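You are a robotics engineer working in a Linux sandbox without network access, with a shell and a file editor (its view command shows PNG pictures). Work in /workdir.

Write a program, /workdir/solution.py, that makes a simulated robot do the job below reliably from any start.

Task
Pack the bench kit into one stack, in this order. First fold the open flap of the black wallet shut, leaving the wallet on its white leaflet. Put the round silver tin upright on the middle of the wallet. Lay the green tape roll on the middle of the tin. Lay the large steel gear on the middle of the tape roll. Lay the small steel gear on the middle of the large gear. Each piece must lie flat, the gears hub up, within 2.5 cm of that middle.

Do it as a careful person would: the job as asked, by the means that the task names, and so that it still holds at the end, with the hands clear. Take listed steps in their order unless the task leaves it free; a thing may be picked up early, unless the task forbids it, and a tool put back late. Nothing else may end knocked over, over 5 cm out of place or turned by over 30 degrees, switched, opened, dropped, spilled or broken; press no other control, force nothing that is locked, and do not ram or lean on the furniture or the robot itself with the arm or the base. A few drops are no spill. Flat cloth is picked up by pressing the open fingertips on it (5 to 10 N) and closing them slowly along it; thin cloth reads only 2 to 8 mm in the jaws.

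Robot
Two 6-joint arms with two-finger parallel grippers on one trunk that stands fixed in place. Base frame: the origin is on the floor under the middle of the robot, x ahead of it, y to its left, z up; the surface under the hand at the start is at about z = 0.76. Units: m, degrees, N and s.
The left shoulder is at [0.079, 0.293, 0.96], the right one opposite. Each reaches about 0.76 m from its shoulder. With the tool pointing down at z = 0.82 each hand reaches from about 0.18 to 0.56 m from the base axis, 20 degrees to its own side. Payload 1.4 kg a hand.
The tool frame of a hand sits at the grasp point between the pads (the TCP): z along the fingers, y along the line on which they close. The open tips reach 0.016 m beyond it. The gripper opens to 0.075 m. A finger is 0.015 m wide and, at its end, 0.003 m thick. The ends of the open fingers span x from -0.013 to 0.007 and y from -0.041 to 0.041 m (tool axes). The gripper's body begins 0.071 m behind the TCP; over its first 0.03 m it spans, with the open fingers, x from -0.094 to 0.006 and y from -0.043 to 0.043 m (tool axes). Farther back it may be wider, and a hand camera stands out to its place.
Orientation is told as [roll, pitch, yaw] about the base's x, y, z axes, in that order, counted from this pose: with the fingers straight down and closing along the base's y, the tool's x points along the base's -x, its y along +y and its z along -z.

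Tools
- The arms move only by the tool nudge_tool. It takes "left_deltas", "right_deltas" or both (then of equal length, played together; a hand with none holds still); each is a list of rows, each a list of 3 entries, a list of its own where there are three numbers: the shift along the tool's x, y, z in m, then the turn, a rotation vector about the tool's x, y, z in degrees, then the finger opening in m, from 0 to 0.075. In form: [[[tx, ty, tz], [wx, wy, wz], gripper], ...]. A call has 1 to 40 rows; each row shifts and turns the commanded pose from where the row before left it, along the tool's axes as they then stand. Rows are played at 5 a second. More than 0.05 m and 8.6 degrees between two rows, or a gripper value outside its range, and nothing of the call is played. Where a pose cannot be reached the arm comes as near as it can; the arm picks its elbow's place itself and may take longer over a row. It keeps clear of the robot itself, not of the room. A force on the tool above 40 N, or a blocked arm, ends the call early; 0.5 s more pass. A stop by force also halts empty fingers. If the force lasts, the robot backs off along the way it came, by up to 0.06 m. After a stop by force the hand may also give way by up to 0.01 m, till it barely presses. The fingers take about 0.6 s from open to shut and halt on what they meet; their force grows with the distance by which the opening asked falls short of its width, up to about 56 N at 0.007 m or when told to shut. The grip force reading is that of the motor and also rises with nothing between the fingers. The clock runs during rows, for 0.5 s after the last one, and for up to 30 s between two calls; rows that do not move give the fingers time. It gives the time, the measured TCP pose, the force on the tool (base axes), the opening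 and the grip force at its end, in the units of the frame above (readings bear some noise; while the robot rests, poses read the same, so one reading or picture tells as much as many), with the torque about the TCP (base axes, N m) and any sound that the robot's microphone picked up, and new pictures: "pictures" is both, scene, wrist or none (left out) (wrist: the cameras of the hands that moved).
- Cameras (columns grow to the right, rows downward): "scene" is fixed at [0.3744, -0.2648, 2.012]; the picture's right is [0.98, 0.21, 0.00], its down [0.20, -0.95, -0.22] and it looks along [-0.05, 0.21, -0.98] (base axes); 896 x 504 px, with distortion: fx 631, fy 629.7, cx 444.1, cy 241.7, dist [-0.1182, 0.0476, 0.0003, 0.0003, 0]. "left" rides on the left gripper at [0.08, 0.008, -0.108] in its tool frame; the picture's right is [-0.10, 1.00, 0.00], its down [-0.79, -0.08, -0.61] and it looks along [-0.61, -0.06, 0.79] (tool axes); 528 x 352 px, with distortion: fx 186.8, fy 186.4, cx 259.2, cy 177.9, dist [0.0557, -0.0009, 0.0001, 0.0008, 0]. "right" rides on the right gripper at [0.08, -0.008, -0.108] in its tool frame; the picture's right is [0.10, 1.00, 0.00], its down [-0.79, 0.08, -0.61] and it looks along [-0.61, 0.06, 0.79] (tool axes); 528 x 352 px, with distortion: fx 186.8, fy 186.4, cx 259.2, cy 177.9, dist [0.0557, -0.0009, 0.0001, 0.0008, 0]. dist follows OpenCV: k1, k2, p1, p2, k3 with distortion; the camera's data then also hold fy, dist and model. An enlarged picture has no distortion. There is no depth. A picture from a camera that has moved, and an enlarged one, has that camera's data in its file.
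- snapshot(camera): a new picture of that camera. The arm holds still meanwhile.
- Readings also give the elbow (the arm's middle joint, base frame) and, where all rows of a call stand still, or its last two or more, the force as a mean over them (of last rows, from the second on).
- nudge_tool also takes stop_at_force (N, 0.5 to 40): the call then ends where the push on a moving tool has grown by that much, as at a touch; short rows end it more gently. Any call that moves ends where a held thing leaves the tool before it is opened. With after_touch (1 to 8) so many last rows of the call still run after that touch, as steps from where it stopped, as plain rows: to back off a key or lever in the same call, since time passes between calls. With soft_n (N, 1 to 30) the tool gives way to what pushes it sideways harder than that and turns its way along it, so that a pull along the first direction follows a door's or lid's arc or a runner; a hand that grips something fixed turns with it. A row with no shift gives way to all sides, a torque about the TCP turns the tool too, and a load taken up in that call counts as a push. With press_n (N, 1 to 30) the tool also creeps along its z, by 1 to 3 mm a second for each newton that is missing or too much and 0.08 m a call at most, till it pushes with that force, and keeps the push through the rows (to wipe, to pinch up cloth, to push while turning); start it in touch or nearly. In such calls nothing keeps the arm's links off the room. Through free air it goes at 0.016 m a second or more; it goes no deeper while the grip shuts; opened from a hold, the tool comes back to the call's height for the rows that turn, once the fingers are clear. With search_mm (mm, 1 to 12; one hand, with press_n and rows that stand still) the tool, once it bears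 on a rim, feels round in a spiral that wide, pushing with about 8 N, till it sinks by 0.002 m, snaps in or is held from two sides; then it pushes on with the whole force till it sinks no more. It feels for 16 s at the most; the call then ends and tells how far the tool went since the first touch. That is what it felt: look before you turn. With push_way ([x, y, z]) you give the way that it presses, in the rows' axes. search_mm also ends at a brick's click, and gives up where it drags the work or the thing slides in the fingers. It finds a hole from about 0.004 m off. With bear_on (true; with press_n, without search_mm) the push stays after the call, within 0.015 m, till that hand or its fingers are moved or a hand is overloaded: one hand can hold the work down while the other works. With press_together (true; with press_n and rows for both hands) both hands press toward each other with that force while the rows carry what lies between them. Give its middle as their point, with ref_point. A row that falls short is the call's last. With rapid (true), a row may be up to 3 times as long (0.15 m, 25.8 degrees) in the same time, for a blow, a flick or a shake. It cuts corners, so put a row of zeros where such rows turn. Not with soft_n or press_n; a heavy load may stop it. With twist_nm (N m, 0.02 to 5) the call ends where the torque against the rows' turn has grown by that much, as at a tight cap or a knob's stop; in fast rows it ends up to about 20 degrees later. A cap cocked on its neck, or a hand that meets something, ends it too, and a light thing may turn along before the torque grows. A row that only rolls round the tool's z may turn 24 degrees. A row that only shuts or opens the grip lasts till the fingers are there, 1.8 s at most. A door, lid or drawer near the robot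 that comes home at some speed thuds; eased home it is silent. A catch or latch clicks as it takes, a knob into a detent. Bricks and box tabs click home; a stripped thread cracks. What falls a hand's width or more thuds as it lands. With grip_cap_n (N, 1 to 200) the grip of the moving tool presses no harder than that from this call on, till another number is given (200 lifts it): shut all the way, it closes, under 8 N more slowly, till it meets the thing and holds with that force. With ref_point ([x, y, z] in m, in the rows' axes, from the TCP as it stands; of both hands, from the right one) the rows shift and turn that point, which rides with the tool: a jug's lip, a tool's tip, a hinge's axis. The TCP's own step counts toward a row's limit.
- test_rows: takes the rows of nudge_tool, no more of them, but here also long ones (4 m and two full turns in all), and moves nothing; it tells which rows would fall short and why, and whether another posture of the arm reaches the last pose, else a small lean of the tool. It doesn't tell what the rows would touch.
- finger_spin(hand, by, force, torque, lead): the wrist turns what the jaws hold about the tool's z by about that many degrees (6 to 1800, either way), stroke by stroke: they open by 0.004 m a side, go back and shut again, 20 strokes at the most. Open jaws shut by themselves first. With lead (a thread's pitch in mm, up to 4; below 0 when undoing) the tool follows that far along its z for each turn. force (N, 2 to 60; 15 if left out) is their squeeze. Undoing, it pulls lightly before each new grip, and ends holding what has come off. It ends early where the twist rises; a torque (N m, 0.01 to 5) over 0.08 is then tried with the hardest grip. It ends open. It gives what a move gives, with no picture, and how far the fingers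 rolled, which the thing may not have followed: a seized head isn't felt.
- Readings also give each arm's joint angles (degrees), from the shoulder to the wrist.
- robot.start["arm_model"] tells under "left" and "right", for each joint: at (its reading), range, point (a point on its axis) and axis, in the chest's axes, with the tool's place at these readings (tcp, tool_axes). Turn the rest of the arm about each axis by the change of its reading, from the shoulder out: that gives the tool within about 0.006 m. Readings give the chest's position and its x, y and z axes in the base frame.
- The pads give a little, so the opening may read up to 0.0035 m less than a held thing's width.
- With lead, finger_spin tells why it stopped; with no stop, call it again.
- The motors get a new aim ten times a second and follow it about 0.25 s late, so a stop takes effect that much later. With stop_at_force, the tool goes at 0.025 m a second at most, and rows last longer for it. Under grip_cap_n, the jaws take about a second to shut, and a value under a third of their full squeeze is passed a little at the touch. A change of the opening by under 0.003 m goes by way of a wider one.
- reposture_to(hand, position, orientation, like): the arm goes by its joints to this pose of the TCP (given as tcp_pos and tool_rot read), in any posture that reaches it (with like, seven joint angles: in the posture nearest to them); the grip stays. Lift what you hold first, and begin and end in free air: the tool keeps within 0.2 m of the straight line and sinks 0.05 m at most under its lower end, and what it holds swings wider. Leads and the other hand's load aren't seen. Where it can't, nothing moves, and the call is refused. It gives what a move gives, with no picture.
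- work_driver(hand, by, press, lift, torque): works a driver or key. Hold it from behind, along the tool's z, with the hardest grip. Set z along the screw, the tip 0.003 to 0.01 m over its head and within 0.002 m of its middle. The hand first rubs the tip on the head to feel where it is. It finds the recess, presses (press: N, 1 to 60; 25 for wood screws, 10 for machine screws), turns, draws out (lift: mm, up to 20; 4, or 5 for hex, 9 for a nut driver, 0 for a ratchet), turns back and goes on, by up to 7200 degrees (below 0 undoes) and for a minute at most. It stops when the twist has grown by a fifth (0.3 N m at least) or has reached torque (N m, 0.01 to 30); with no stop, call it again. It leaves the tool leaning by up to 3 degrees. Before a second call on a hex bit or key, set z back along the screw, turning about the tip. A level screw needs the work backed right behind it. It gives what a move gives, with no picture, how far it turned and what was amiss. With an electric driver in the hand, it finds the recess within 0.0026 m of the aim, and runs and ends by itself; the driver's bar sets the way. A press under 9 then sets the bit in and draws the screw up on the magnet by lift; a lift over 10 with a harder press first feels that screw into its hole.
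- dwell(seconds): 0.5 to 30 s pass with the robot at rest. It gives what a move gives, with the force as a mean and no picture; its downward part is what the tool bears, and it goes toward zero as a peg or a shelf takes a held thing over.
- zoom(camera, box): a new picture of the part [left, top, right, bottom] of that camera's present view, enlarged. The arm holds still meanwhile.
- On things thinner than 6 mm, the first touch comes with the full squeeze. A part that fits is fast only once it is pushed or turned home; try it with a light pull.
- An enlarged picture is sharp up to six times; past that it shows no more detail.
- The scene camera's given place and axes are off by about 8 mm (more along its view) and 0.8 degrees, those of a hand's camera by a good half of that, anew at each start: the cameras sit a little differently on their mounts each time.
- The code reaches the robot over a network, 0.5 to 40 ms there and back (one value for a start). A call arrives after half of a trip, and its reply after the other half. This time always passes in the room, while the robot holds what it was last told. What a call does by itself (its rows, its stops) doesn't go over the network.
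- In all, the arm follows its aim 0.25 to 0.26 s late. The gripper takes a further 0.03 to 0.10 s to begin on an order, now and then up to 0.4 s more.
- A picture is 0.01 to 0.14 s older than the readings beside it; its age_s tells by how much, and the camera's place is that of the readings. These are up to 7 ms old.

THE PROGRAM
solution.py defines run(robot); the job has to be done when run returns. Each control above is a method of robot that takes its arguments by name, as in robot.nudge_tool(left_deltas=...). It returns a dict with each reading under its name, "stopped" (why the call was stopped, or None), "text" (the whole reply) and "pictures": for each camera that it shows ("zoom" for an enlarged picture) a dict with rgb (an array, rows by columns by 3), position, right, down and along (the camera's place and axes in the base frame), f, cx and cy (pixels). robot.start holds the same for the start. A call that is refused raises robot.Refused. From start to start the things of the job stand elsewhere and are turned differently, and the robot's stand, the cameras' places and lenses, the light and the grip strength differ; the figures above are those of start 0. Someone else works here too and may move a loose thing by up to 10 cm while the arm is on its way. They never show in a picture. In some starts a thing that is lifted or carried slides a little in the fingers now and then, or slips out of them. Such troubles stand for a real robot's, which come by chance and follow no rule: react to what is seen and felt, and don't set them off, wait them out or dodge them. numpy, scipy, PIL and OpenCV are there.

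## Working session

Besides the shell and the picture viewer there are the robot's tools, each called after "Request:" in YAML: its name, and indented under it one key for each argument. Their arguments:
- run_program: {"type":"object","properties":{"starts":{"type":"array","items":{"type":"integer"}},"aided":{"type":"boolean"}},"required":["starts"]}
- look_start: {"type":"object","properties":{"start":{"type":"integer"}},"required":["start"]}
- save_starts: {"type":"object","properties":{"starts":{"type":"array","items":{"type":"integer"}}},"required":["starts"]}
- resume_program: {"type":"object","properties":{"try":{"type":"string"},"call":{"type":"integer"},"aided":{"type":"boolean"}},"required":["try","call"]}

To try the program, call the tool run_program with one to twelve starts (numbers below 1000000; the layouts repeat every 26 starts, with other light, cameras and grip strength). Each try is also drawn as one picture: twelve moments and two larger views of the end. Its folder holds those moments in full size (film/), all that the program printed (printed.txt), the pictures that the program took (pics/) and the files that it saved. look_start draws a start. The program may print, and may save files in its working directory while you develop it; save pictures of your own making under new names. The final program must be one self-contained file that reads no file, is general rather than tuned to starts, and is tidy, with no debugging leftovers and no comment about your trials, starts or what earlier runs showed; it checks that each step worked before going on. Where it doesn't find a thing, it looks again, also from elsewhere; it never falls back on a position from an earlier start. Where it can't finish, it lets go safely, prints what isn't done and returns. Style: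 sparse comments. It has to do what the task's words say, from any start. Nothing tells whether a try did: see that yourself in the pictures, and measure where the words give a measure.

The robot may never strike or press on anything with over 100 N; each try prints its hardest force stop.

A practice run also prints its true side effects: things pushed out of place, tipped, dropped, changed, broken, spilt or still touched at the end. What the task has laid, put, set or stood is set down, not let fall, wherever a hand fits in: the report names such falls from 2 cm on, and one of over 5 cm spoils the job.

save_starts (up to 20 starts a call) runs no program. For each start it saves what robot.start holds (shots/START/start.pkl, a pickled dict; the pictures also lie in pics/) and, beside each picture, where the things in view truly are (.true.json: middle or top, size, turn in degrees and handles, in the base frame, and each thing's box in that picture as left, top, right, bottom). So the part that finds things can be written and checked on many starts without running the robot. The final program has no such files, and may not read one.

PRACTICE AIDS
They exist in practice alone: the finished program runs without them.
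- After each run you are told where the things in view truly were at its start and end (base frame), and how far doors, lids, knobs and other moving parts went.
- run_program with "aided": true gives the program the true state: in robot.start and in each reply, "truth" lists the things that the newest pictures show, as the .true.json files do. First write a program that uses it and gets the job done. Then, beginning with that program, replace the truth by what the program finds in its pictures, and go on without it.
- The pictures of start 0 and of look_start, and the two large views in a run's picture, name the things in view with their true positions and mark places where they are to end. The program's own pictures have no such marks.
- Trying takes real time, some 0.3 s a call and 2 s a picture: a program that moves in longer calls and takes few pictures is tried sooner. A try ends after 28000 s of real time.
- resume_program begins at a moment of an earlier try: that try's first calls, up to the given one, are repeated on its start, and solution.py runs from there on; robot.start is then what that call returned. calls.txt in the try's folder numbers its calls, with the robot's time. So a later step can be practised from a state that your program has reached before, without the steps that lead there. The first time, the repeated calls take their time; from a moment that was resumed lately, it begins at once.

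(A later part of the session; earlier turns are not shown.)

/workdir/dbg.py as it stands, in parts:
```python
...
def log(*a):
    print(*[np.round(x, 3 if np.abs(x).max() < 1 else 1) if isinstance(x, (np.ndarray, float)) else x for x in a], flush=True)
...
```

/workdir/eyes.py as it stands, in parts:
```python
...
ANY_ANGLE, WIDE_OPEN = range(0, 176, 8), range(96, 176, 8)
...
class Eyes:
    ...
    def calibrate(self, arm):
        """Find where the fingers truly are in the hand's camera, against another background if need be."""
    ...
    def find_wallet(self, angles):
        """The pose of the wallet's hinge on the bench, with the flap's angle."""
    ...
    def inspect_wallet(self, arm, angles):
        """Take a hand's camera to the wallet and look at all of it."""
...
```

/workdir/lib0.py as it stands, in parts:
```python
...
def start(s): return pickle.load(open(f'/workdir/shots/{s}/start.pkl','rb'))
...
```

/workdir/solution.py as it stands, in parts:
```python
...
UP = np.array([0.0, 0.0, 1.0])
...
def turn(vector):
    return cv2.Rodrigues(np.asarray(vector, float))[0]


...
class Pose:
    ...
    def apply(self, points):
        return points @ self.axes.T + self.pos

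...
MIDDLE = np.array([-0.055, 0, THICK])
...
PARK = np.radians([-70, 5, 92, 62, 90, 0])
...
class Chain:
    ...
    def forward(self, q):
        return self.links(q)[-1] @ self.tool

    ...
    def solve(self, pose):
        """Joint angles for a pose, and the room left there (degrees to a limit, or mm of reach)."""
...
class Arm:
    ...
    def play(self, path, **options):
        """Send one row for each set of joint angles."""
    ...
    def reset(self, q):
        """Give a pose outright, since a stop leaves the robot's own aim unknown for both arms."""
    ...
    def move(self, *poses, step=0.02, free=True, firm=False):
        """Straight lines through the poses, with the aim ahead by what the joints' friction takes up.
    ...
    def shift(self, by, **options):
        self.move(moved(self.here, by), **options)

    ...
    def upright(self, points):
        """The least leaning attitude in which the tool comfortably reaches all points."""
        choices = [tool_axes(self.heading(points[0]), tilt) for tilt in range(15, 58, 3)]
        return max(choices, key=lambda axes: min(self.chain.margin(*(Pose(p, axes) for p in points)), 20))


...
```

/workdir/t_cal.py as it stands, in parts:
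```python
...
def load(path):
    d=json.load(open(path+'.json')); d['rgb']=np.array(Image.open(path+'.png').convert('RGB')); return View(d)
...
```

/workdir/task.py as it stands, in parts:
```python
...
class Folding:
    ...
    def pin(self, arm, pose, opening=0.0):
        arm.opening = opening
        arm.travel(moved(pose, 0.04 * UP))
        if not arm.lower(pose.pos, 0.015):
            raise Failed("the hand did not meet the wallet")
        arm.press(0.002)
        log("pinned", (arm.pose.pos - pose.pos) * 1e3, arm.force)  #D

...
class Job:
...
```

View /workdir/runs/059_start216/film.png

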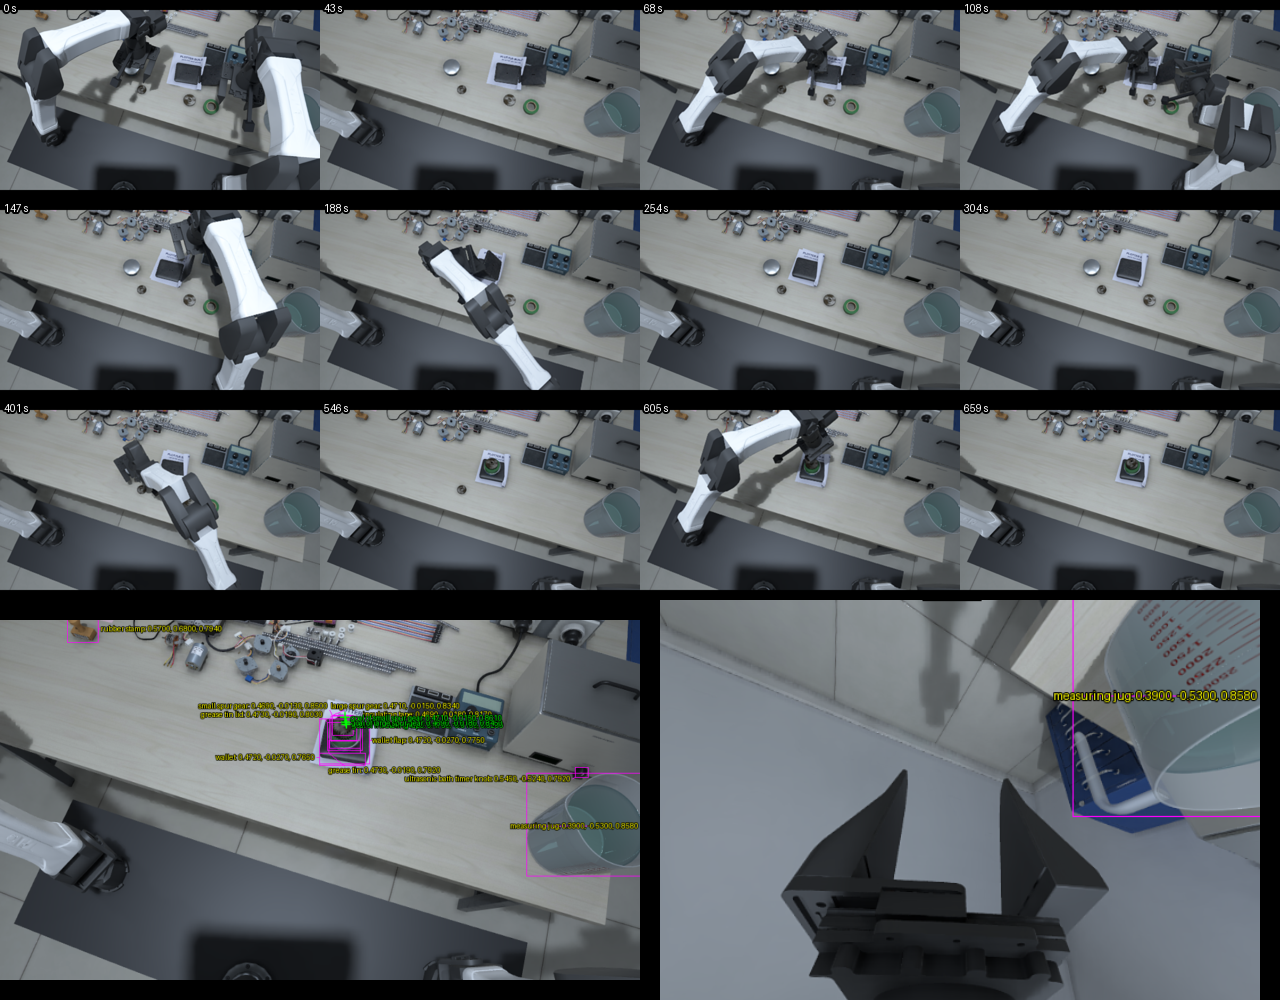

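View /workdir/m.png

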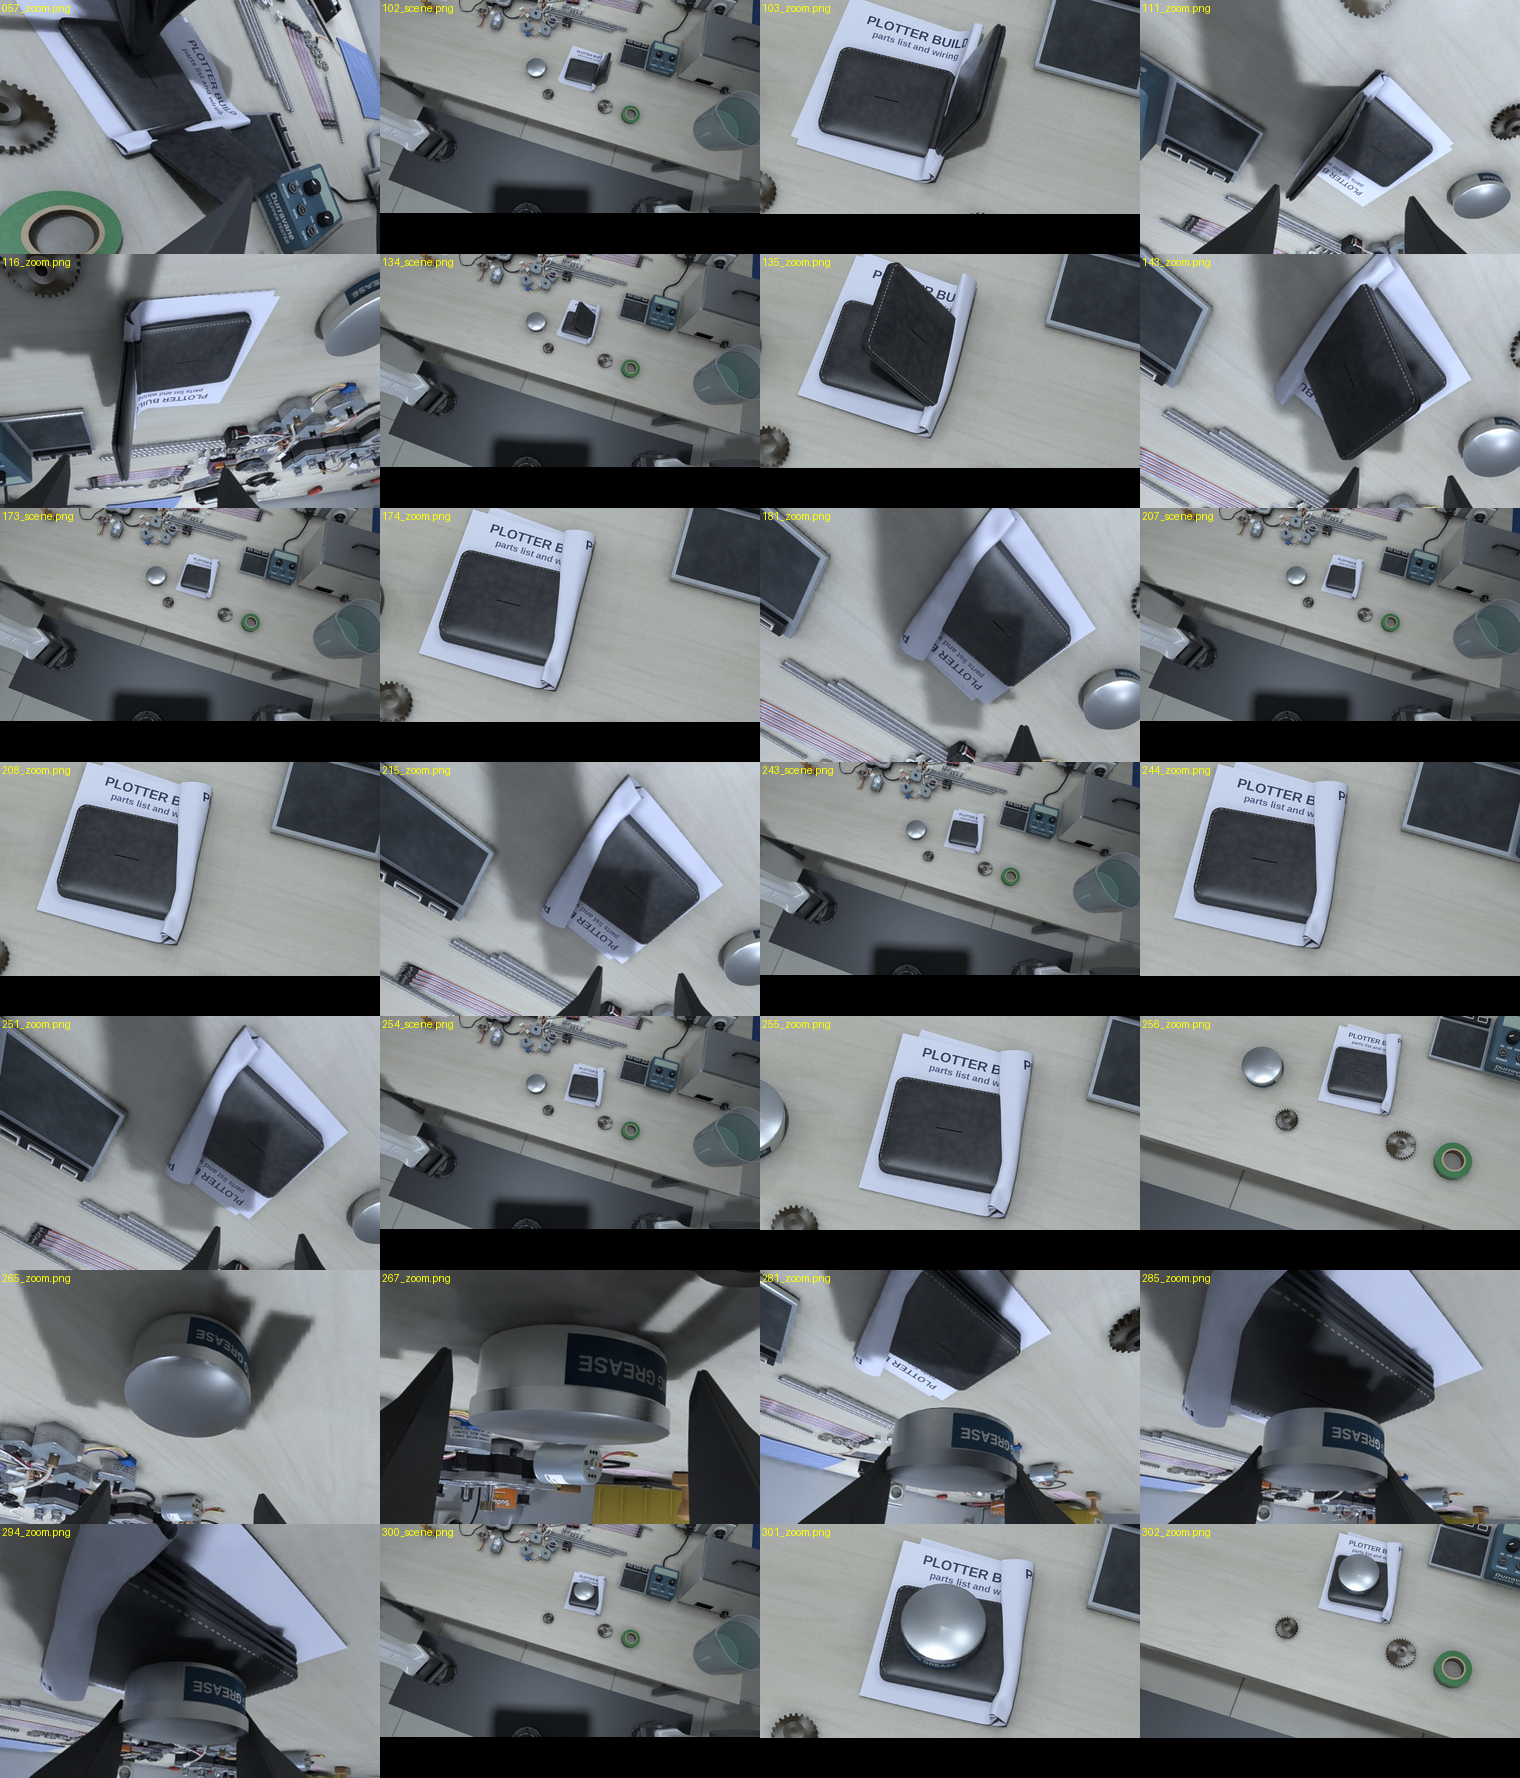

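```bash
cd /workdir && sed -n '/^class Arm/,$p' arm.py; cat dev_solution.py; sed -n 160,176p runs/059_start216/calls.txt; ls runs/059_start216; grep -n "def upright" -A14 *.py | head -40
```

```text
class Arm:
    def __init__(self, robot, side):
        self.robot, self.side, self.outward = robot, side, 1 if side == "left" else -1
        self.chain = Chain(robot.start, side)
        self.read(robot.start)
        self.aim, self.bias, self.axes, self.opening = self.q.copy(), np.zeros(3), self.pose.axes, OPEN
        self.mount, self.camera, self.lens = Pose([0, 0, 0]), None, None
        self.drift, self.other = np.zeros(3), None

    def read(self, reply):
        side = self.side
        axes = Rotation.from_euler("xyz", reply[side + "_tool_rot"], degrees=True).as_matrix() @ DOWN
        self.pose = Pose(reply[side + "_tcp_pos"], axes)
        self.q = self.chain.solve(self.pose)[0]
        self.width, self.joints = reply[side + "_gripper_width"], reply[side + "_joint angles"]
        self.force = np.array(reply[side + "_force"])  #D

    @property
    def here(self):
        """The tool's measured place, with the attitude that it was last given."""
        return Pose(self.pose.pos, self.axes)

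    def heading(self, point):
        way = point - self.chain.points[0]
        return np.degrees(np.arctan2(way[1], way[0]))

    def rows(self, path):
        poses = [self.chain.forward(q) for q in (self.aim, *path)]
        steps = [a.inverse() @ b for a, b in zip(poses, poses[1:])]
        rows = [[step.pos.tolist(), np.degrees(turn_of(step.axes)).tolist(), float(self.opening)] for step in steps]
        return {self.side + "_deltas": rows}

    def play(self, path, **options):
        """Send one row for each set of joint angles."""
        path = np.clip(path, self.chain.low + 0.02, self.chain.high - 0.02)
        for first in range(0, len(path), 40):
            part = path[first:first + 40]
            try:
                reply = self.robot.nudge_tool(**self.rows(part), **options)
            except self.robot.Refused as error:
                raise Failed(f"the {self.side} arm refused a move: {error}") from error
            self.read(reply)
            self.aim = part[-1]
            odd = [l for l in reply["text"].splitlines() if not l.startswith(("left_", "right_", "time", "chest", "stops so far")) and "allow a turn" not in l]  #D
            if odd: print("         TEXT", *odd)  #D
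            behind_aim = np.linalg.norm(self.chain.forward(self.aim).pos - self.pose.pos)
            if reply["stopped"] or "out of reach" in reply["text"] or behind_aim > 0.05:
                print("STOP", reply["time"], self.width)  #D
                self.other.read(reply)
                for arm in (self, self.other):
                    arm.reset(arm.q)
                raise Failed(f"the {self.side} arm did not get through ({reply['stopped'] or 'held back'})")

    def reset(self, q):
        """Give a pose outright, since a stop leaves the robot's own aim unknown for both arms."""
        pose = self.chain.forward(q)
        angles = Rotation.from_matrix(pose.axes @ DOWN).as_euler("xyz", degrees=True)
        self.aim, self.axes, self.bias = q.copy(), pose.axes, np.zeros(3)
        with suppress(self.robot.Refused):
            self.read(self.robot.reposture_to(hand=self.side, position=pose.pos.tolist(),
                                              orientation=angles.tolist(), like=list(self.joints)))

    def reaches(self, *poses):
        """Whether the arm can travel to the first pose and on through the others without meeting the robot."""
        goals = [self.chain.solve(pose)[0] for pose in poses]
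        with suppress(self.robot.Refused):
            return "fall short" not in self.robot.test_rows(**self.rows(self.way_to(goals[0]) + goals[1:]))["text"]
        return True

    def between(self, goals, bend=0.2):
        """Joint angles in short enough steps from the present aim through the goals; bend limits the elbow's."""
        path, q = [], self.aim
        for goal in goals:
            poses = [self.chain.forward(q + (goal - q) * t) for t in np.linspace(0, 1, 5)]
            moves = [a.inverse() @ b for a, b in zip(poses, poses[1:])]
            size = max(max(np.linalg.norm(m.pos) / 0.04, np.linalg.norm(turn_of(m.axes)) / 0.13) for m in moves)
            count = int(np.ceil(max(1, 4 * size, abs(goal - q)[2] / bend)))
            path += [q + (goal - q) * (i + 1) / count for i in range(count)]
            q = goal
        return path

    def move(self, *poses, step=0.02, free=True, firm=False):
        """Straight lines through the poses, with the aim ahead by what the joints' friction takes up.

        What a free move misses by is made up for in the following ones. In a firm move, a joint
        that already trails by more than its friction explains keeps that lead.
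        """
        path, last, before = [], self.pose, self.q
        offset = self.chain.solve(moved(last, self.bias))[0] - before
        most = self.chain.sticking(before) + 0.02 * firm
        lead = np.clip(self.aim - before - offset, -most, most)
        kept = lead * firm
        for pose in poses:
            spin = turn_of(pose.axes @ last.axes.T)
            count = int(np.ceil(max(np.linalg.norm(pose.pos - last.pos) / step, np.linalg.norm(spin) / 0.1, 1)))
            for t in np.arange(1, count + 1) / count:
                stop = Pose(last.pos + t * (pose.pos - last.pos), turn(t * spin) @ last.axes)
                q, room = self.chain.solve(stop)
                if room < -4:
                    raise Failed(f"out of the {self.side} arm's reach")
                most = self.chain.sticking(q)
                ahead = np.clip(lead + (1 / CREEP - 1) * (q - before), np.minimum(-most, kept), np.maximum(most, kept))
                if abs(ahead - lead)[1] > 0.006:
                    path.append(before + offset + ahead)
                offset = self.chain.solve(moved(stop, self.bias))[0] - q
                path.append(q + offset + ahead)
                before, lead = q, ahead
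            last = pose
        self.play(self.between(path, 0.033))
        self.axes = self.axes if firm else last.axes
        if free:
            if room < 40 or np.linalg.norm(last.pos - self.pose.pos) > 0.005:
                self.rest()
            self.bias = np.clip(self.bias + 0.35 * np.clip(last.pos - self.pose.pos, -0.006, 0.006), -0.008, 0.008)
        print("         nudge" if firm else "         move", np.round((self.pose.pos - last.pos) * 1e3, 1), np.round(self.bias * 1e3, 1), "" if free else "c", "lag", np.round(np.degrees(self.aim - self.q)[:4], 2), "lead", np.round(np.degrees(lead)[:4], 2), "room %.0f" % room)  #D

    def rest(self):
        """Let the arm stop swinging, so that its readings and its camera's pictures agree."""
        for _ in range(4):
            before = self.pose.pos
            self.read(self.robot.dwell(seconds=0.5))
            if np.linalg.norm(self.pose.pos - before) < 0.001:
                break
            print("         rest", np.round((self.pose.pos - before) * 1e3, 1))  #D

    def shift(self, by, **options):
        self.move(moved(self.here, by), **options)

    def nudge(self, pos, free=True, step=0.0045):
        """A short, slow correction that leaves the attitude as it is."""
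        self.move(Pose(pos, self.pose.axes), step=step, free=free, firm=True)

    def settle(self, pos, level=0.001, height=0.002, tries=3):
        """Go to a place, correcting until the soft joints have brought the tool there."""
        for _ in range(tries):
            miss = pos - self.pose.pos
            if np.hypot(*miss[:2]) < level and abs(miss[2]) < height:
                break
            self.nudge(pos)

    def follow(self, pose):
        """One short, slow step that may push something light."""
        self.move(pose, step=0.007, free=False)
        if np.linalg.norm(pose.pos - self.pose.pos) > 0.016:
            raise Failed(f"something is in the way of the {self.side} hand")

    def lower(self, pos, beyond=0.0, step=0.0045):
        """Sink to a place and that far beyond it; True if something stalls the tool on the way."""
        short = 0.0
        trace = []  #D
        for _ in range(20):
            height = self.pose.pos[2]
            gap = height - pos[2]
            if gap + beyond < 0.0015:
                break
            sink = min(gap - 0.008, 0.02) if gap > 0.013 else min(gap + beyond, max(gap, 0.005))
            if short > 0.003:
                sink = min(sink, 0.004)
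                self.press(sink)
            else:
                self.nudge(np.r_[pos[:2], height - sink], gap > 0.013, step)
            sunk = height - self.pose.pos[2]
            short = max(short + sink - sunk, 0) if sunk < 0.7 * sink else 0.0
            trace.append("%.1f(%.1f)" % ((self.pose.pos[2] - pos[2]) * 1e3, (sink - sunk) * 1e3))  #D
            if short > 0.009 and sunk < 0.4 * sink:
                print("      stall", *trace, np.round((self.pose.pos - pos)[:2] * 1e3, 1))  #D
                return True
        print("      lower", *trace, np.round((self.pose.pos - pos)[:2] * 1e3, 1))  #D
        return False

    def ease(self, pos, above):
        """Come to just above a place by turning few joints, which then slip one way only and keep the line.

        Swivel and wrist bring the tool onto the shoulder's arc through the place; the shoulder alone then lowers it.
        """
        turned, corrections = [0, 1, 3], 0
        trace = []  #D
        for _ in range(24):
            miss, slopes = pos - self.pose.pos, self.chain.slopes(self.q)[turned]
            gap, turns = -miss[2], np.linalg.solve(slopes.T, miss)
            aside = turns * np.linalg.norm(slopes - np.outer(slopes[:, 2] / slopes[1, 2], slopes[1]), axis=1)
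            trace.append("%.1f(%.1f %.1f)" % (gap * 1e3, aside[0] * 1e3, aside[2] * 1e3))  #D
            if gap < above:
                break
            step = np.zeros(6)
            if gap > 0.008 and np.abs(aside).max() > 0.0012 and corrections < 6:
                corrections += 1
                step[turned] = turns * (np.abs(aside) > 0.0012) * np.minimum(0.7, 0.002 / np.maximum(np.abs(aside), 1e-6))
            else:
                step[1] = -np.interp(gap, [0.009, 0.02], [0.002, 0.006]) / slopes[1, 2]
            self.play([self.aim + step / 2, self.aim + step])
        print("         ease", *trace, "room %.0f" % self.chain.margin(self.pose))  #D

    def press(self, depth):
        """Take up the joints' friction and sink the aim in the way that makes a blocked tool push straight down."""
        slope = self.chain.slopes(self.aim)[:, 2]
        most = self.chain.sticking(self.q) * (np.abs(slope) > 0.05)
        slack = -np.sign(slope) * most - np.clip(self.aim - self.q, -most, most)
        self.play([self.aim + slack - depth * slope / (slope @ slope)])

    def grip(self, opening, **options):
        self.opening = float(np.clip(opening, 0, OPEN))
        self.play([self.aim] * 2, **options)

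    def drawn_in(self, pose):
        """The pose, moved toward or away from the shoulder as far as the reach demands."""
        inward = unit((self.chain.points[0] - pose.pos) * [1, 1, 0])
        poses = [moved(pose, back * inward) for back in (0, 0.01, 0.02, 0.04, 0.07, 0.1, -0.03, -0.06)]
        return max(poses, key=lambda p: min(self.chain.margin(p), 4))

    def raised(self, q):
        """The joint angles with the shoulder drawn back until the whole hand is clear of the bench's things."""
        while self.chain.forward(q).apply(HULL)[:, 2].min() < CLEAR and q[1] > self.chain.low[1] + 0.1:
            q = q - [0, 0.02, 0, 0, 0, 0]
        return q

    def back_off(self):
        """Lift the fingers off whatever they touch and draw them back along themselves."""
        if self.pose.pos[2] < TABLE + 0.14:
            lifted = self.drawn_in(moved(self.here, 0.025 * UP))
            with suppress(Failed):
                self.move(lifted, self.drawn_in(moved(lifted, -0.06 * lifted.axes[:, 2])), free=False)

    def way_to(self, q):
        """Rise, cross high above the bench, drawn in if the way round is long, and sink to joint angles."""
        wide = abs(q[0] - self.aim[0]) > 0.7
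        stops = [self.raised(self.aim), *(np.r_[a[0], PARK[1:]] for a in (self.aim, q) if wide), self.raised(q)]
        way = [self.raised(a + t * (b - a)) for a, b in zip(stops, stops[1:])
               for t in np.linspace(0, 1, 2 + int(np.abs(b - a).max() / 0.4))[1:]]
        return [stops[0], *way, q]

    def swing(self, q):
        self.play(self.between(self.way_to(q)))
        self.axes = self.chain.forward(q).axes

    @property
    def parked(self):
        return np.abs(self.aim - PARK).max() < 0.01

    def park(self):
        if not self.parked:
            self.swing(PARK)

    def withdraw(self):
        """Park, first swinging away from the other arm while rising."""
        lifted = self.drawn_in(moved(self.here, 0.025 * UP))
        self.move(lifted, free=False)
        self.play(self.between([self.raised(self.aim - [0.3, 0, 0, 0, 0, 0])]))
        self.park()

    def travel(self, pose):
        """Go to a pose from anywhere; the way down is made in short steps, to notice a touch."""
        if self.chain.margin(pose) < 0:
            raise Failed(f"out of the {self.side} arm's reach")
        if self.parked:
            self.reset(PARK)
        above = self.chain.solve(self.drawn_in(moved(pose, 0.05 * UP)))[0]
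        high = self.raised(above)
        self.swing(high)
        count = max(0, 1 + int((self.pose.pos[2] - pose.pos[2] - 0.05) / 0.04))
        for stop in [self.chain.forward(q) for q in np.linspace(high, above, count + 1)[1:]] + [pose]:
            self.move(stop)
            if np.linalg.norm(stop.pos - self.pose.pos) > 0.015:
                self.move(stop, step=0.007, free=False)
            if np.linalg.norm(stop.pos - self.pose.pos) > 0.02:
                raise Failed(f"something is in the way of the {self.side} arm")

    def carry(self, pose):
        """Round the shoulder to a pose, all the way at its height or the present one, whichever is greater."""
        height = max(pose.pos[2], self.pose.pos[2])
        ends = [self.drawn_in(Pose([*p.pos[:2], height], p.axes)) for p in (self.here, pose)]
        first, last = (self.chain.solve(end)[0] for end in ends)
        count = 2 + int(np.linalg.norm(ends[1].pos - ends[0].pos) / 0.08)
        way = [self.chain.forward(q) for q in np.linspace(first, last, count)]
        self.move(*(Pose([*p.pos[:2], height], p.axes) for p in way), pose)

    def upright(self, points):
        """The least leaning attitude in which the tool comfortably reaches all points."""
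        choices = [tool_axes(self.heading(points[0]), tilt) for tilt in range(15, 58, 3)]
        return max(choices, key=lambda axes: min(self.chain.margin(*(Pose(p, axes) for p in points)), 20))
import sys; sys.path.insert(0,'/workdir')
import task, traceback
def run(robot):
    sys.stdout=open('log.txt','w')
    try: task.run(robot)
    except Exception: print(traceback.format_exc())
    sys.stdout.close(); sys.stdout=sys.__stdout__
160 277.4 s dwell
161 278.3 s nudge_tool
162 279.3 s dwell
163 281.8 s nudge_tool
164 282.9 s dwell
165 284.6 s nudge_tool
166 285.6 s dwell
167 286.9 s nudge_tool
168 287.9 s dwell
169 288.9 s nudge_tool
170 289.8 s nudge_tool
171 290.5 s nudge_tool
172 291.2 s nudge_tool
173 297.0 s nudge_tool
174 298.3 s nudge_tool
175 304.1 s nudge_tool
176 304.1 s snapshot
calls.txt
film
film.png
pics
printed.txt
solution.py
arm.py:407:    def upright(self, points):
arm.py-408-        """The least leaning attitude in which the tool comfortably reaches all points."""
arm.py-409-        choices = [tool_axes(self.heading(points[0]), tilt) for tilt in range(15, 58, 3)]
arm.py-410-        return max(choices, key=lambda axes: min(self.chain.margin(*(Pose(p, axes) for p in points)), 20))
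--
built.py:1000:    def upright(self, points):
built.py-1001-        """The least leaning attitude in which the tool comfortably reaches all points."""
built.py-1002-        choices = [tool_axes(self.heading(points[0]), tilt) for tilt in range(15, 58, 3)]
built.py-1003-        return max(choices, key=lambda axes: min(self.chain.margin(*(Pose(p, axes) for p in points)), 20))
built.py-1004-
built.py-1005-
built.py-1006-class Ground:
built.py-1007-    """Where the scene picture shows anything but bare bench; what is bulky or well off the work may be tall."""
built.py-1008-
built.py-1009-    def __init__(self, view, wallet, spot):
built.py-1010-        self.plan = Plan(view, np.array([0.45, 0.0, TABLE + 0.015]), 0.75, 0.003)
built.py-1011-        sharp = np.log(self.plan.rgb.astype(np.float32) + 8)
built.py-1012-        colour = blur(sharp, 1.0)
built.py-1013-        slope, soft = (np.hypot(*(cv2.Sobel(image.mean(2), -1, a, 1 - a, scale=0.125) for a in (0, 1)))
built.py-1014-                       for image in (sharp, colour))
--
cand.py:1000:    def upright(self, points):
cand.py-1001-        """The least leaning attitude in which the tool comfortably reaches all points."""
cand.py-1002-        choices = [tool_axes(self.heading(points[0]), tilt) for tilt in range(15, 58, 3)]
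cand.py-1003-        return max(choices, key=lambda axes: min(self.chain.margin(*(Pose(p, axes) for p in points)), 20))
cand.py-1004-
cand.py-1005-
cand.py-1006-class Ground:
cand.py-1007-    """Where the scene picture shows anything but bare bench; what is bulky or well off the work may be tall."""
cand.py-1008-
cand.py-1009-    def __init__(self, view, wallet, spot):
cand.py-1010-        self.plan = Plan(view, np.array([0.45, 0.0, TABLE + 0.015]), 0.75, 0.003)
cand.py-1011-        sharp = np.log(self.plan.rgb.astype(np.float32) + 8)
cand.py-1012-        colour = blur(sharp, 1.0)
cand.py-1013-        slope, soft = (np.hypot(*(cv2.Sobel(image.mean(2), -1, a, 1 - a, scale=0.125) for a in (0, 1)))
cand.py-1014-                       for image in (sharp, colour))
--
solution.py:1000:    def upright(self, points):
solution.py-1001-        """The least leaning attitude in which the tool comfortably reaches all points."""
solution.py-1002-        choices = [tool_axes(self.heading(points[0]), tilt) for tilt in range(15, 58, 3)]
```

```bash
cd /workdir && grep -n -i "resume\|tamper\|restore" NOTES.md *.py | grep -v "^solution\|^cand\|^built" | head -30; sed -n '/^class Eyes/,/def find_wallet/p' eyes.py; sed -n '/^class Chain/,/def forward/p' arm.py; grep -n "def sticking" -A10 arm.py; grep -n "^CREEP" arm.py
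```

```text
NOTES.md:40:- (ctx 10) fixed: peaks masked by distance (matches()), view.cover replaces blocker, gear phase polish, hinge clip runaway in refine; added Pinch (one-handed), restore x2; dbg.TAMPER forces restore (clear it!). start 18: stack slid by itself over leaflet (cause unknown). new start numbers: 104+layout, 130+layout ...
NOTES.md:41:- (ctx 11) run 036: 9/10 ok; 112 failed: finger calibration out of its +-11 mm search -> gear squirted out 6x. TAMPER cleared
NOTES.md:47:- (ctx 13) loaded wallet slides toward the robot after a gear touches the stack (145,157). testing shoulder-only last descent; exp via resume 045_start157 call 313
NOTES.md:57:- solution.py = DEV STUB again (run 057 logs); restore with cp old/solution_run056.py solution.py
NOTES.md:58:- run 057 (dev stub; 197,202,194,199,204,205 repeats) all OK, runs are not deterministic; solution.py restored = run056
dbg.py:22:def tamper(home):
dbg.py:24:    for spot,by,spin in TAMPER:
dbg.py:25:        if not hasattr(home,'tampered') and np.linalg.norm(home.pos[:2]-spot)<0.035:
dbg.py:26:            home=Pose(home.pos+by,turn(np.radians(spin)*UP)@home.axes); home.tampered=1; log("TAMPERED",np.array(by))
dbg.py:28:TAMPER=[]
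task.py:79:        self.home, self.restored, self.room = None, 0, 0
task.py:90:                    self.home = tamper(self.home)  #D
task.py:95:                elif not self.restore(arm, sight):
task.py:209:    def restore(self, arm, sight):
task.py:213:        if np.linalg.norm(back) < 0.028 and abs(spin[2]) < 0.3 or self.restored == 2:
task.py:215:        self.restored += 1
task.py:219:        peek(self.eyes, self.eyes.wallet.pos, "restore")  #D
task.py:221:        peek(self.eyes, self.eyes.wallet.pos, "restored")  #D
class Eyes:
    """Finds the things of the job with the scene camera and the hands' cameras."""

    def __init__(self, robot, arms):
        self.robot, self.arms = robot, arms
        self.scene = self.close_up = self.wallet = None
        self.places = {}

    def picture(self, camera):
        return View(self.robot.snapshot(camera=camera)["pictures"][camera])

    def zoom(self, camera, view, points, margin):
        """An enlarged picture of the points, with a margin (m) around them."""
        points = np.atleast_2d(points)
        uv, pad = view.project(points), margin / np.maximum(view.pixel(points), 1e-5)[:, None]
        low, high = np.maximum((uv - pad).min(0), 0), np.minimum((uv + pad).max(0), view.size)
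        reach = np.clip(((high - low) / view.size).max(), 0.15, 0.99) * view.size / 2
        centre = np.clip((low + high) / 2, reach, view.size - reach - 1)
        box = [int(v) for v in (*(centre - reach), *(centre + reach))]
        try:
            near = View(self.robot.zoom(camera=camera, box=box)["pictures"]["zoom"])
        except self.robot.Refused as error:
            raise Failed(f"the {camera} camera refused a picture: {error}") from error
        near.tint = view.tint if camera == "scene" else near.tint
        return near

    def hand_view(self, arm, points, margin):
        """An enlarged picture from a hand, with its camera's true place and with the fingers masked."""
        lens = arm.pose @ arm.camera
        arm.lens.pos, arm.lens.axes = lens.pos, lens.axes
        view = self.zoom(arm.side, arm.lens, points, margin)
        camera = arm.pose @ arm.mount @ arm.pose.inverse() @ Pose(view.pos, view.axes)
        view.pos, view.axes = camera.pos, camera.axes
        view.cover(*(arm.pose.apply(finger_points(side, arm.width, 0.008)) for side in (-1, 1)))
        return view

    def calibrate(self, arm):
        """Find where the fingers truly are in the hand's camera, against another background if need be."""
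        for swivel in (0.4, 0.8, 0):
            arm.lens = self.picture(arm.side)
            arm.camera = arm.pose.inverse() @ Pose(arm.lens.pos, arm.lens.axes)
            fingers = locate_fingers(self.zoom(arm.side, arm.lens, arm.pose.pos, 0.06), arm.pose, arm.width)
            log("fingers", arm.side, fingers.score, arm.pose.local(fingers.pos) * 1e3)  #D
            if fingers.score > 0.8:
                arm.mount = fingers.inverse() @ arm.pose
                arm.park()
                return
            arm.swing(PARK + [swivel, 0, 0, 0, 0, 0])
        raise Failed(f"the {arm.side} hand's camera does not show its fingers clearly")

    def park(self):
        for arm in sorted(self.arms, key=lambda arm: -arm.pose.pos[2]):
            arm.park()

    def survey(self):
        self.park()
        scene = self.scene = self.picture("scene")
        uv = scene.project(BENCH)
        scene.tint = np.median(sample(scene.rgb, uv[scene.inside(uv)]), 0) + 8.0
        return scene

    def lookouts(self, reach, tilt, margin):
        """Views of the bench at that reach from the hands, for what the scene camera does not show."""
        for arm, heading in product(self.arms, (-40, -5, 30)):
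            heading *= arm.outward
            way = np.array([np.cos(np.radians(heading)), np.sin(np.radians(heading)), 0])
            spot = np.r_[arm.chain.points[0][:2], TABLE] + reach * way
            axes = tool_axes(heading, tilt)
            arm.travel(Pose(spot + 0.25 * axes[:, 2] / axes[2, 2], axes))
            yield spot, self.hand_view(arm, spot, margin)
            if heading in (30, -30):
                arm.park()

    def best_wallet(self, view, guesses, angles):
        """The best fit; a wallet that the stack may hide in part is known by being near its last place."""
        last = self.wallet
        if last:
            guesses = [guess for guess in guesses
                       if guess.axes[:, 0] @ last.axes[:, 0] > 0.6 and np.linalg.norm(guess.pos - last.pos) < 0.18]
        fits = [fit_wallet(view, guess, angles, 0.016, SCENE_SPREAD, 3) for guess in guesses]
        near = [pose for pose in fits
                if len(angles) == 1 and pose.score > 0.48 and np.linalg.norm(pose.pos - last.pos) < 0.09]
        if near:
            return max(near, key=lambda pose: pose.score)
        fits = [pose for pose in fits if pose.score > 0.55 and on_paper(pose, view) > 0.45]
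        return max(fits, key=lambda pose: pose.merit + 2 * on_paper(pose, view), default=None)

    def seek_wallet(self, angles):
        """Look for the wallet from the hands, then for the same thing in the scene picture, which places it better."""
        for spot, view in chain(self.lookouts(0.61, 30, 0.19), self.lookouts(0.44, 12, 0.19)):
            guesses = [guess for guess in wallet_guesses(view, 5) if np.linalg.norm(guess.pos - spot) < 0.26]
            best = self.best_wallet(view, guesses, angles)
            if best:
                break
        scene = self.survey()
        if best is None:
            raise Failed("the wallet was not found")
        guesses = [best @ Pose([x, y, 0]) for x, y in product((-0.03, 0, 0.03), repeat=2)]
        again = max((fit_wallet(scene, guess, angles, 0.022, SCENE_SPREAD, 3) for guess in guesses), key=lambda p: p.merit)
        return again if again.score > 0.7 else best

    def find_wallet(self, angles):
class Chain:
    """Kinematics of an arm with a swivel, three parallel joints and a wrist of two crossing ones."""

    def __init__(self, start, side):
        model = start["arm_model"][side]
        chest = Pose(start["chest position"], np.array(start["chest axes"]).T)
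        used = [i for i, axis in enumerate(model["axis"]) if np.linalg.norm(axis) > 0.5]
        self.zero = np.radians(model["at"])[used]
        self.low, self.high = np.radians(model["range"])[used].T
        points = chest.apply(np.array(model["point"])[used])
        axes = unit(np.array(model["axis"])[used] @ chest.axes.T)
        axes[1:4] = pitch = unit(axes[1] - axes[0] * (axes[0] @ axes[1]))
        axes[4] = unit(axes[4] - pitch * (pitch @ axes[4]))
        axes[5] = unit(axes[5] - axes[4] * (axes[4] @ axes[5]))
        points[4:] = points[5] + axes[5] * (axes[5] @ (points[4] - points[5]))
        self.points, self.axes = points - np.outer((points - points[0]) @ pitch, pitch), axes
        tool = chest @ Pose(model["tcp"], np.array(model["tool_axes"]).T)
        self.tool = Pose(tool.pos, Rotation.from_matrix(tool.axes).as_matrix())

    def links(self, q):
        frames = [Pose([0, 0, 0])]
        for axis, point, angle in zip(self.axes, self.points, q - self.zero):
            spin = turn(axis * angle)
            frames.append(frames[-1] @ Pose(point - spin @ point, spin))
        return frames[1:]

    def forward(self, q):
125:    def sticking(self, q):
126-        """How far each joint's aim has to lead before it slips; for the shoulder that grows with the reach."""
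127-        wrist = self.forward(q).apply(self.tool.local(self.points[4]))
128-        return STICK + [0, 0.035 * np.hypot(*(wrist - self.points[1])[:2]), 0, 0, 0, 0]
129-
130-
131-class Arm:
132-    def __init__(self, robot, side):
133-        self.robot, self.side, self.outward = robot, side, 1 if side == "left" else -1
134-        self.chain = Chain(robot.start, side)
135-        self.read(robot.start)
8:CREEP = 0.1
```

Request:
save_starts:
  starts: [216]

```text
shots/216: start.pkl, pics/000_scene.true.json, pics/000_right.true.json, pics/000_left.true.json
```

```bash
cd /workdir && cp task.py old/task_run059.py && cat > exp_restore.py <<'E'
import sys; sys.path.insert(0,'/workdir')
import task, traceback, pickle
from task import *
def drag(arm, back, spin, mode):
    if mode=='old':
        arm.move(Pose(arm.pose.pos + back - 0.006 * UP, turn(spin) @ arm.axes), step=0.004, free=False)
        arm.shift(0.04*UP); return
    aim=arm.chain.forward(arm.aim)
    count=3+int(max(np.linalg.norm(back)/0.004,abs(spin[2])/0.03))
    path=[arm.chain.solve(Pose(aim.pos+t*back,turn(t*spin)@aim.axes))[0] for t in np.linspace(0,1,count)]
    before=arm.pose.pos
    if mode=='aim':
        arm.play(path)
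        log('moved',(arm.pose.pos-before)*1e3,arm.force)
        arm.shift(0.04*UP)
    else:
        arm.play([path[0]]*4+path,press_n=mode,push_way=(-UP@aim.axes).tolist())
        log('moved',(arm.pose.pos-before)*1e3,arm.force)
        arm.shift(0.05*UP,free=False)
        log('lifted',(arm.pose.pos-before)*1e3,arm.force)
        arm.reset(arm.q)
def go(robot):
    robot.start={**pickle.load(open('/workdir/shots/216/start.pkl','rb')),**robot.start}
    job=Job(robot); f=job.folding
    for a in job.arms: a.reset(PARK)
    job.eyes.calibrate(job.arms[1])
    arm=job.arms[1]
    for mode,back in (('aim',[0,-.07,0]),(6,[0,.06,0]),(6,[0,-.06,0]),('aim',[-.04,0,0]),(6,[.04,0,0]),(None,None)):
        w=job.eyes.find_wallet(ANY_ANGLE if job.eyes.wallet is None else [0])
        log('WALLET',w.apply(MIDDLE)*1e3,np.degrees(np.arctan2(w.axes[1,0],w.axes[0,0])))
        if mode is None: break
        sight=job.eyes.inspect_wallet(arm,[0]); back=np.array(back); spin=np.zeros(3)
        middle = sight.pose.apply(MIDDLE)
        axes = sight.skew.T @ arm.upright([middle, middle + back, middle + 0.05 * UP])
        log('MODE',mode,back)
        f.pin(arm, Pose(middle - 0.016 * axes[:, 2], axes), 0.04)
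        drag(arm,back,spin,mode)
def run(robot):
    sys.stdout=open('log.txt','w')
    try: go(robot)
    except Exception: print(traceback.format_exc())
    sys.stdout.close(); sys.stdout=sys.__stdout__
E
cp exp_restore.py solution.py; grep -n "^MIDDLE\|^ANY_ANGLE\|^SEAT" *.py | head -4; sed -n '/def find_wallet/,/def inspect_wallet/p' eyes.py | head -40
```

```text
built.py:453:MIDDLE = np.array([-0.055, 0, THICK])
built.py:1220:ANY_ANGLE, WIDE_OPEN = range(0, 176, 8), range(96, 176, 8)
built.py:1228:SEAT = MIDDLE - [0.004, 0, 0]
cand.py:453:MIDDLE = np.array([-0.055, 0, THICK])
    def find_wallet(self, angles):
        """The pose of the wallet's hinge on the bench, with the flap's angle."""
        scene, last = self.survey(), self.wallet
        best = self.best_wallet(scene, [last] if last else wallet_guesses(scene, 3), angles)
        if best is None or last and best.score < 0.85:
            guesses = [best] * (best is not None) + wallet_guesses(scene, 8)
            if len(angles) == 1:
                guesses += [last @ Pose(MIDDLE + [0, slide, 0], turn(spin * UP)) @ Pose(-MIDDLE)
                            for slide, spin in product((-0.05, -0.025, 0.025, 0.05), (-0.25, 0, 0.25))]
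            best = self.best_wallet(scene, guesses, angles) or best
        best = best or self.seek_wallet(angles)
        ends = best.apply(np.array([[-0.06, 0, 0], [0.06 if max(angles) > 90 else -0.05, 0, 0.03]]))
        self.close_up = self.zoom("scene", self.scene, ends, 0.085)
        closer = fit_wallet(self.close_up, Pose([*best.pos[:2], TABLE + PIVOT], best.axes), angles, 0.01, SCENE_SPREAD)
        record("scene", self.robot, self.close_up, best, Wallet(closer.angle), closer)  #D
        best = closer if closer.score > 0.6 else best
        level = turn(righting(best.axes[:, 2], UP)) @ best.axes
        self.wallet = Pose([*best.pos[:2], TABLE + PIVOT], level, best.score)
        self.wallet.angle = best.angle
        log("scene wallet", best.score, best.pos, "yaw", np.degrees(np.arctan2(level[1, 0], level[0, 0])), "angle", best.angle)  #D
        return self.wallet

    def see_wallet(self, arm, guess, angles, within, view=None):
        if view is None:
            slabs = [slab for angle in (angles[0], angles[-1], np.mean(angles)) for slab in Wallet(angle).slabs]
            view = self.hand_view(arm, guess.apply(np.vstack([slab.apply(Wallet.rim[::9, :3]) for slab in slabs])), 0.035)
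        seen = fit_wallet(view, guess, angles, within, *((HAND_SPREAD, 60) if within > 0.01 else (AGAIN_SPREAD, 8)))
        record("hand", self.robot, view, guess, Wallet(seen.angle), seen, angles, within)  #D
        sight = Sight(arm, seen, self.wallet.axes)
        sight.angle = seen.angle
        log("wallet", arm.side, seen.score, "off", (seen.pos - guess.pos) * 1e3, "angle", seen.angle, "skew", np.degrees(turn_of(sight.skew)))  #D
        return sight

    def inspect_wallet(self, arm, angles):
```

Request:
resume_program:
  try: "059_start216"
  call: 144

```text
start 216: the program ran to its end; ended at 520 s after 169 calls; force stops 0; side effects: wallet was pushed out of place; booklet was pushed out of place; picture: runs/061_start216/film.png
truly, at the start (base frame, m): wallet flap middle [0.493, -0.191, 0.792], turned to 148.6 degrees (shut 0.0, open 175.0); grease tin middle [0.43, 0.15, 0.773], turned -90.0 degrees; wallet middle [0.478, -0.089, 0.768], turned -81.0 degrees; insulating tape middle [0.362, -0.217, 0.769], turned -112.0 degrees; grease tin lid middle [0.43, 0.15, 0.784], turned -90.0 degrees; large spur gear middle [0.366, -0.126, 0.768], turned 54.0 degrees; small spur gear middle [0.351, 0.078, 0.768], turned -46.0 degrees; parts leaflet middle [0.493, -0.084, 0.762], its own corners [[0.411, -0.013, 0.76], [0.41, -0.025, 0.764], [0.564, -0.012, 0.762], [0.567, -0.002, 0.76]], 52% lying open; tester power key middle [0.564, -0.25, 0.814], slid to -0.0 (shut 0.0, open 0.002); pinion middle [0.593, 0.171, 0.79], turned to -0.0 degrees (shut 0.0, open 360.0); tester run key middle [0.564, -0.281, 0.814], slid to -0.0 (shut 0.0, open 0.002); motor lead middle [0.567, 0.206, 0.766]; measuring jug middle [0.39, -0.53, 0.858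], turned -90.0 degrees; tester ohm key middle [0.564, -0.312, 0.814], slid to -0.0 (shut 0.0, open 0.002); brass-pinion round stepper motor middle [0.592, 0.173, 0.771], turned -146.0 degrees; five-way motor plug middle [0.562, 0.234, 0.764], turned -13.0 degrees
truly, at the end (base frame, m): wallet flap middle [0.509, 0.049, 0.776], turned to -0.0 degrees (shut 0.0, open 175.0); grease tin middle [0.43, 0.15, 0.773], turned -90.0 degrees; wallet middle [0.509, 0.049, 0.766], turned -115.0 degrees; insulating tape middle [0.362, -0.217, 0.769], turned -112.0 degrees; grease tin lid middle [0.43, 0.15, 0.784], turned -90.0 degrees; large spur gear middle [0.366, -0.126, 0.768], turned 54.0 degrees; small spur gear middle [0.351, 0.078, 0.768], turned -46.0 degrees; measuring jug middle [0.39, -0.53, 0.858], turned -90.0 degrees; ultrasonic bath timer knob middle [0.545, -0.524, 0.792], turned to 0.0 degrees (shut 0.0, open 270.0); rubber stamp middle [0.57, 0.68, 0.794], turned -90.0 degrees
truly, parts that move: wallet flap turns from 0 (shut) to 175 (open) degrees: 148.6 at the start, -0 to 149.7 on the way, -0 at the end; tester power key slides from 0 (shut) to 2 (open) mm: -0 at the start, -0 to -0 on the way, -0 at the end; pinion turns from 0 (shut) to 360 (open) degrees: -0 at the start, -0 to -0 on the way, -0 at the end; tester run key slides from 0 (shut) to 2 (open) mm: -0 at the start, -0 to -0 on the way, -0 at the end; tester ohm key slides from 0 (shut) to 2 (open) mm: -0 at the start, -0 to -0 on the way, -0 at the end; hollow-ended pulley turns from 0 (shut) to 360 (open) degrees: 0 at the start, 0 to 0 on the way, 0 at the end; ultrasonic bath timer knob turns from 0 (shut) to 270 (open) degrees: 0 at the start, 0 to 0 on the way, 0 at the end;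 tester speed dial turns from 0 (shut) to 120 (open) degrees: 0 at the start, 0 to 0 on the way, 0 at the end
```

```bash
cd /workdir && cp old/solution_run059.py solution.py; d=$(ls -dt runs/* | head -1); echo $d; grep -v "^         \(move\|nudge\|rest\)" $d/log.txt | cut -c1-220
```

```text
runs/061_start216
fingers right 0.732 [ 1.6 -0.   0. ]
fingers right 0.99 [ 3.2  0.4 -0.3]
scene wallet 0.991 [ 0.462 -0.052  0.771] yaw -87.9 angle 0.0
WALLET [460.3   3.3 780.5] -87.9
wallet right 0.991 off [ 0.9  7.4 -0.2] angle 0.0 skew [-0.5 -1.3  3.3]
drift right [6.3 8.2 0. ]
MODE aim [ 0.   -0.07  0.  ]
      stall 17.8(-5.1) 3.7(-4.3) 1.8(3.1) 0.8(3.0) 0.1(3.3) [5.2 3. ]
pinned [ 5.4  3.  -0.2] [0.9 1.9 6.7]
moved [  5.2 -58.9  -0.7] [2.3 2.7 5.4]
scene wallet 0.992 [ 0.455 -0.078  0.771] yaw -99.6 angle 0.0
WALLET [464.  -23.3 780.5] -99.6
wallet right 0.999 off [-4.8  1.  -2.9] angle 0.0 skew [-0.5 -1.   3.1]
drift right [ 6.3  8.9 -0. ]
MODE 6 [0.   0.06 0.  ]
      stall 16.5(-4.2) 7.7(-0.3) 4.1(4.1) 3.7(3.6) 3.3(3.6) [4.4 3.2]
pinned [3.9 3.7 2.7] [-1.2 -1.9  6.3]
moved [10.3 54.   1.3] [ 4.  -0.2  7.5]
lifted [ 9.7 53.  38.1] [-1.1 -1.  -0.5]
scene wallet 0.993 [ 0.461 -0.029  0.771] yaw -103.5 angle 0.0
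WALLET [474.3  24.7 780.5] -103.5
wallet right 0.997 off [-3.5  1.  -1.5] angle 0.0 skew [-0.6 -1.4  3.1]
drift right [ 8.   9.7 -0. ]
MODE 6 [ 0.   -0.06  0.  ]
      stall 19.2(-0.3) 4.1(-3.9) 2.6(3.5) 2.2(3.6) 2.1(3.9) [-0.4  1.1]
pinned [-0.7  2.2  1.9] [5.8 3.3 9.4]
moved [ 15.9 -41.3  -1.3] [1.1 2.5 8.2]
lifted [ 18.3 -41.1  39.7] [-9.9 -7.1 -0.3]
scene wallet 0.993 [ 0.465 -0.028  0.771] yaw -111.0 angle 0.0
WALLET [485.1  23.  780.5] -111.0
wallet right 0.997 off [-3.9 -2.1 -1. ] angle 0.0 skew [-0.9 -1.2  3.2]
drift right [ 8.9  6.2 -0. ]
MODE aim [-0.04  0.    0.  ]
      stall 13.7(-7.0) 11.0(3.0) 2.7(-4.3) 4.2(6.5) 2.3(2.1) 2.5(4.2) [0.2 0.6]
pinned [0.4 0.9 2.1] [2.6 2.1 4.2]
moved [-27.5   1.2   0.4] [3.3 1.1 3. ]
scene wallet 0.991 [ 0.459 -0.022  0.771] yaw -110.1 angle 0.0
WALLET [478.3  29.5 780.5] -110.1
wallet right 0.992 off [-5.3  2.1 -0.9] angle 0.0 skew [-1.  -1.4  3.1]
drift right [ 8.6  6.6 -0. ]
MODE 6 [0.04 0.   0.  ]
      stall 15.5(-4.1) 4.2(-3.8) 3.9(4.7) 3.1(3.2) 2.7(3.6) [4.6 4.4]
pinned [4.5 4.6 2.7] [ 1.5 -0.2  5.9]
moved [43.6  6.7 -0.8] [-4.5 -3.3  5.5]
lifted [43.5  7.4 37.3] [-10.4  -8.9  -1.1]
scene wallet 0.992 [ 0.477 -0.002  0.771] yaw -114.5 angle 0.0
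WALLET [500.2  47.6 780.5] -114.5
```

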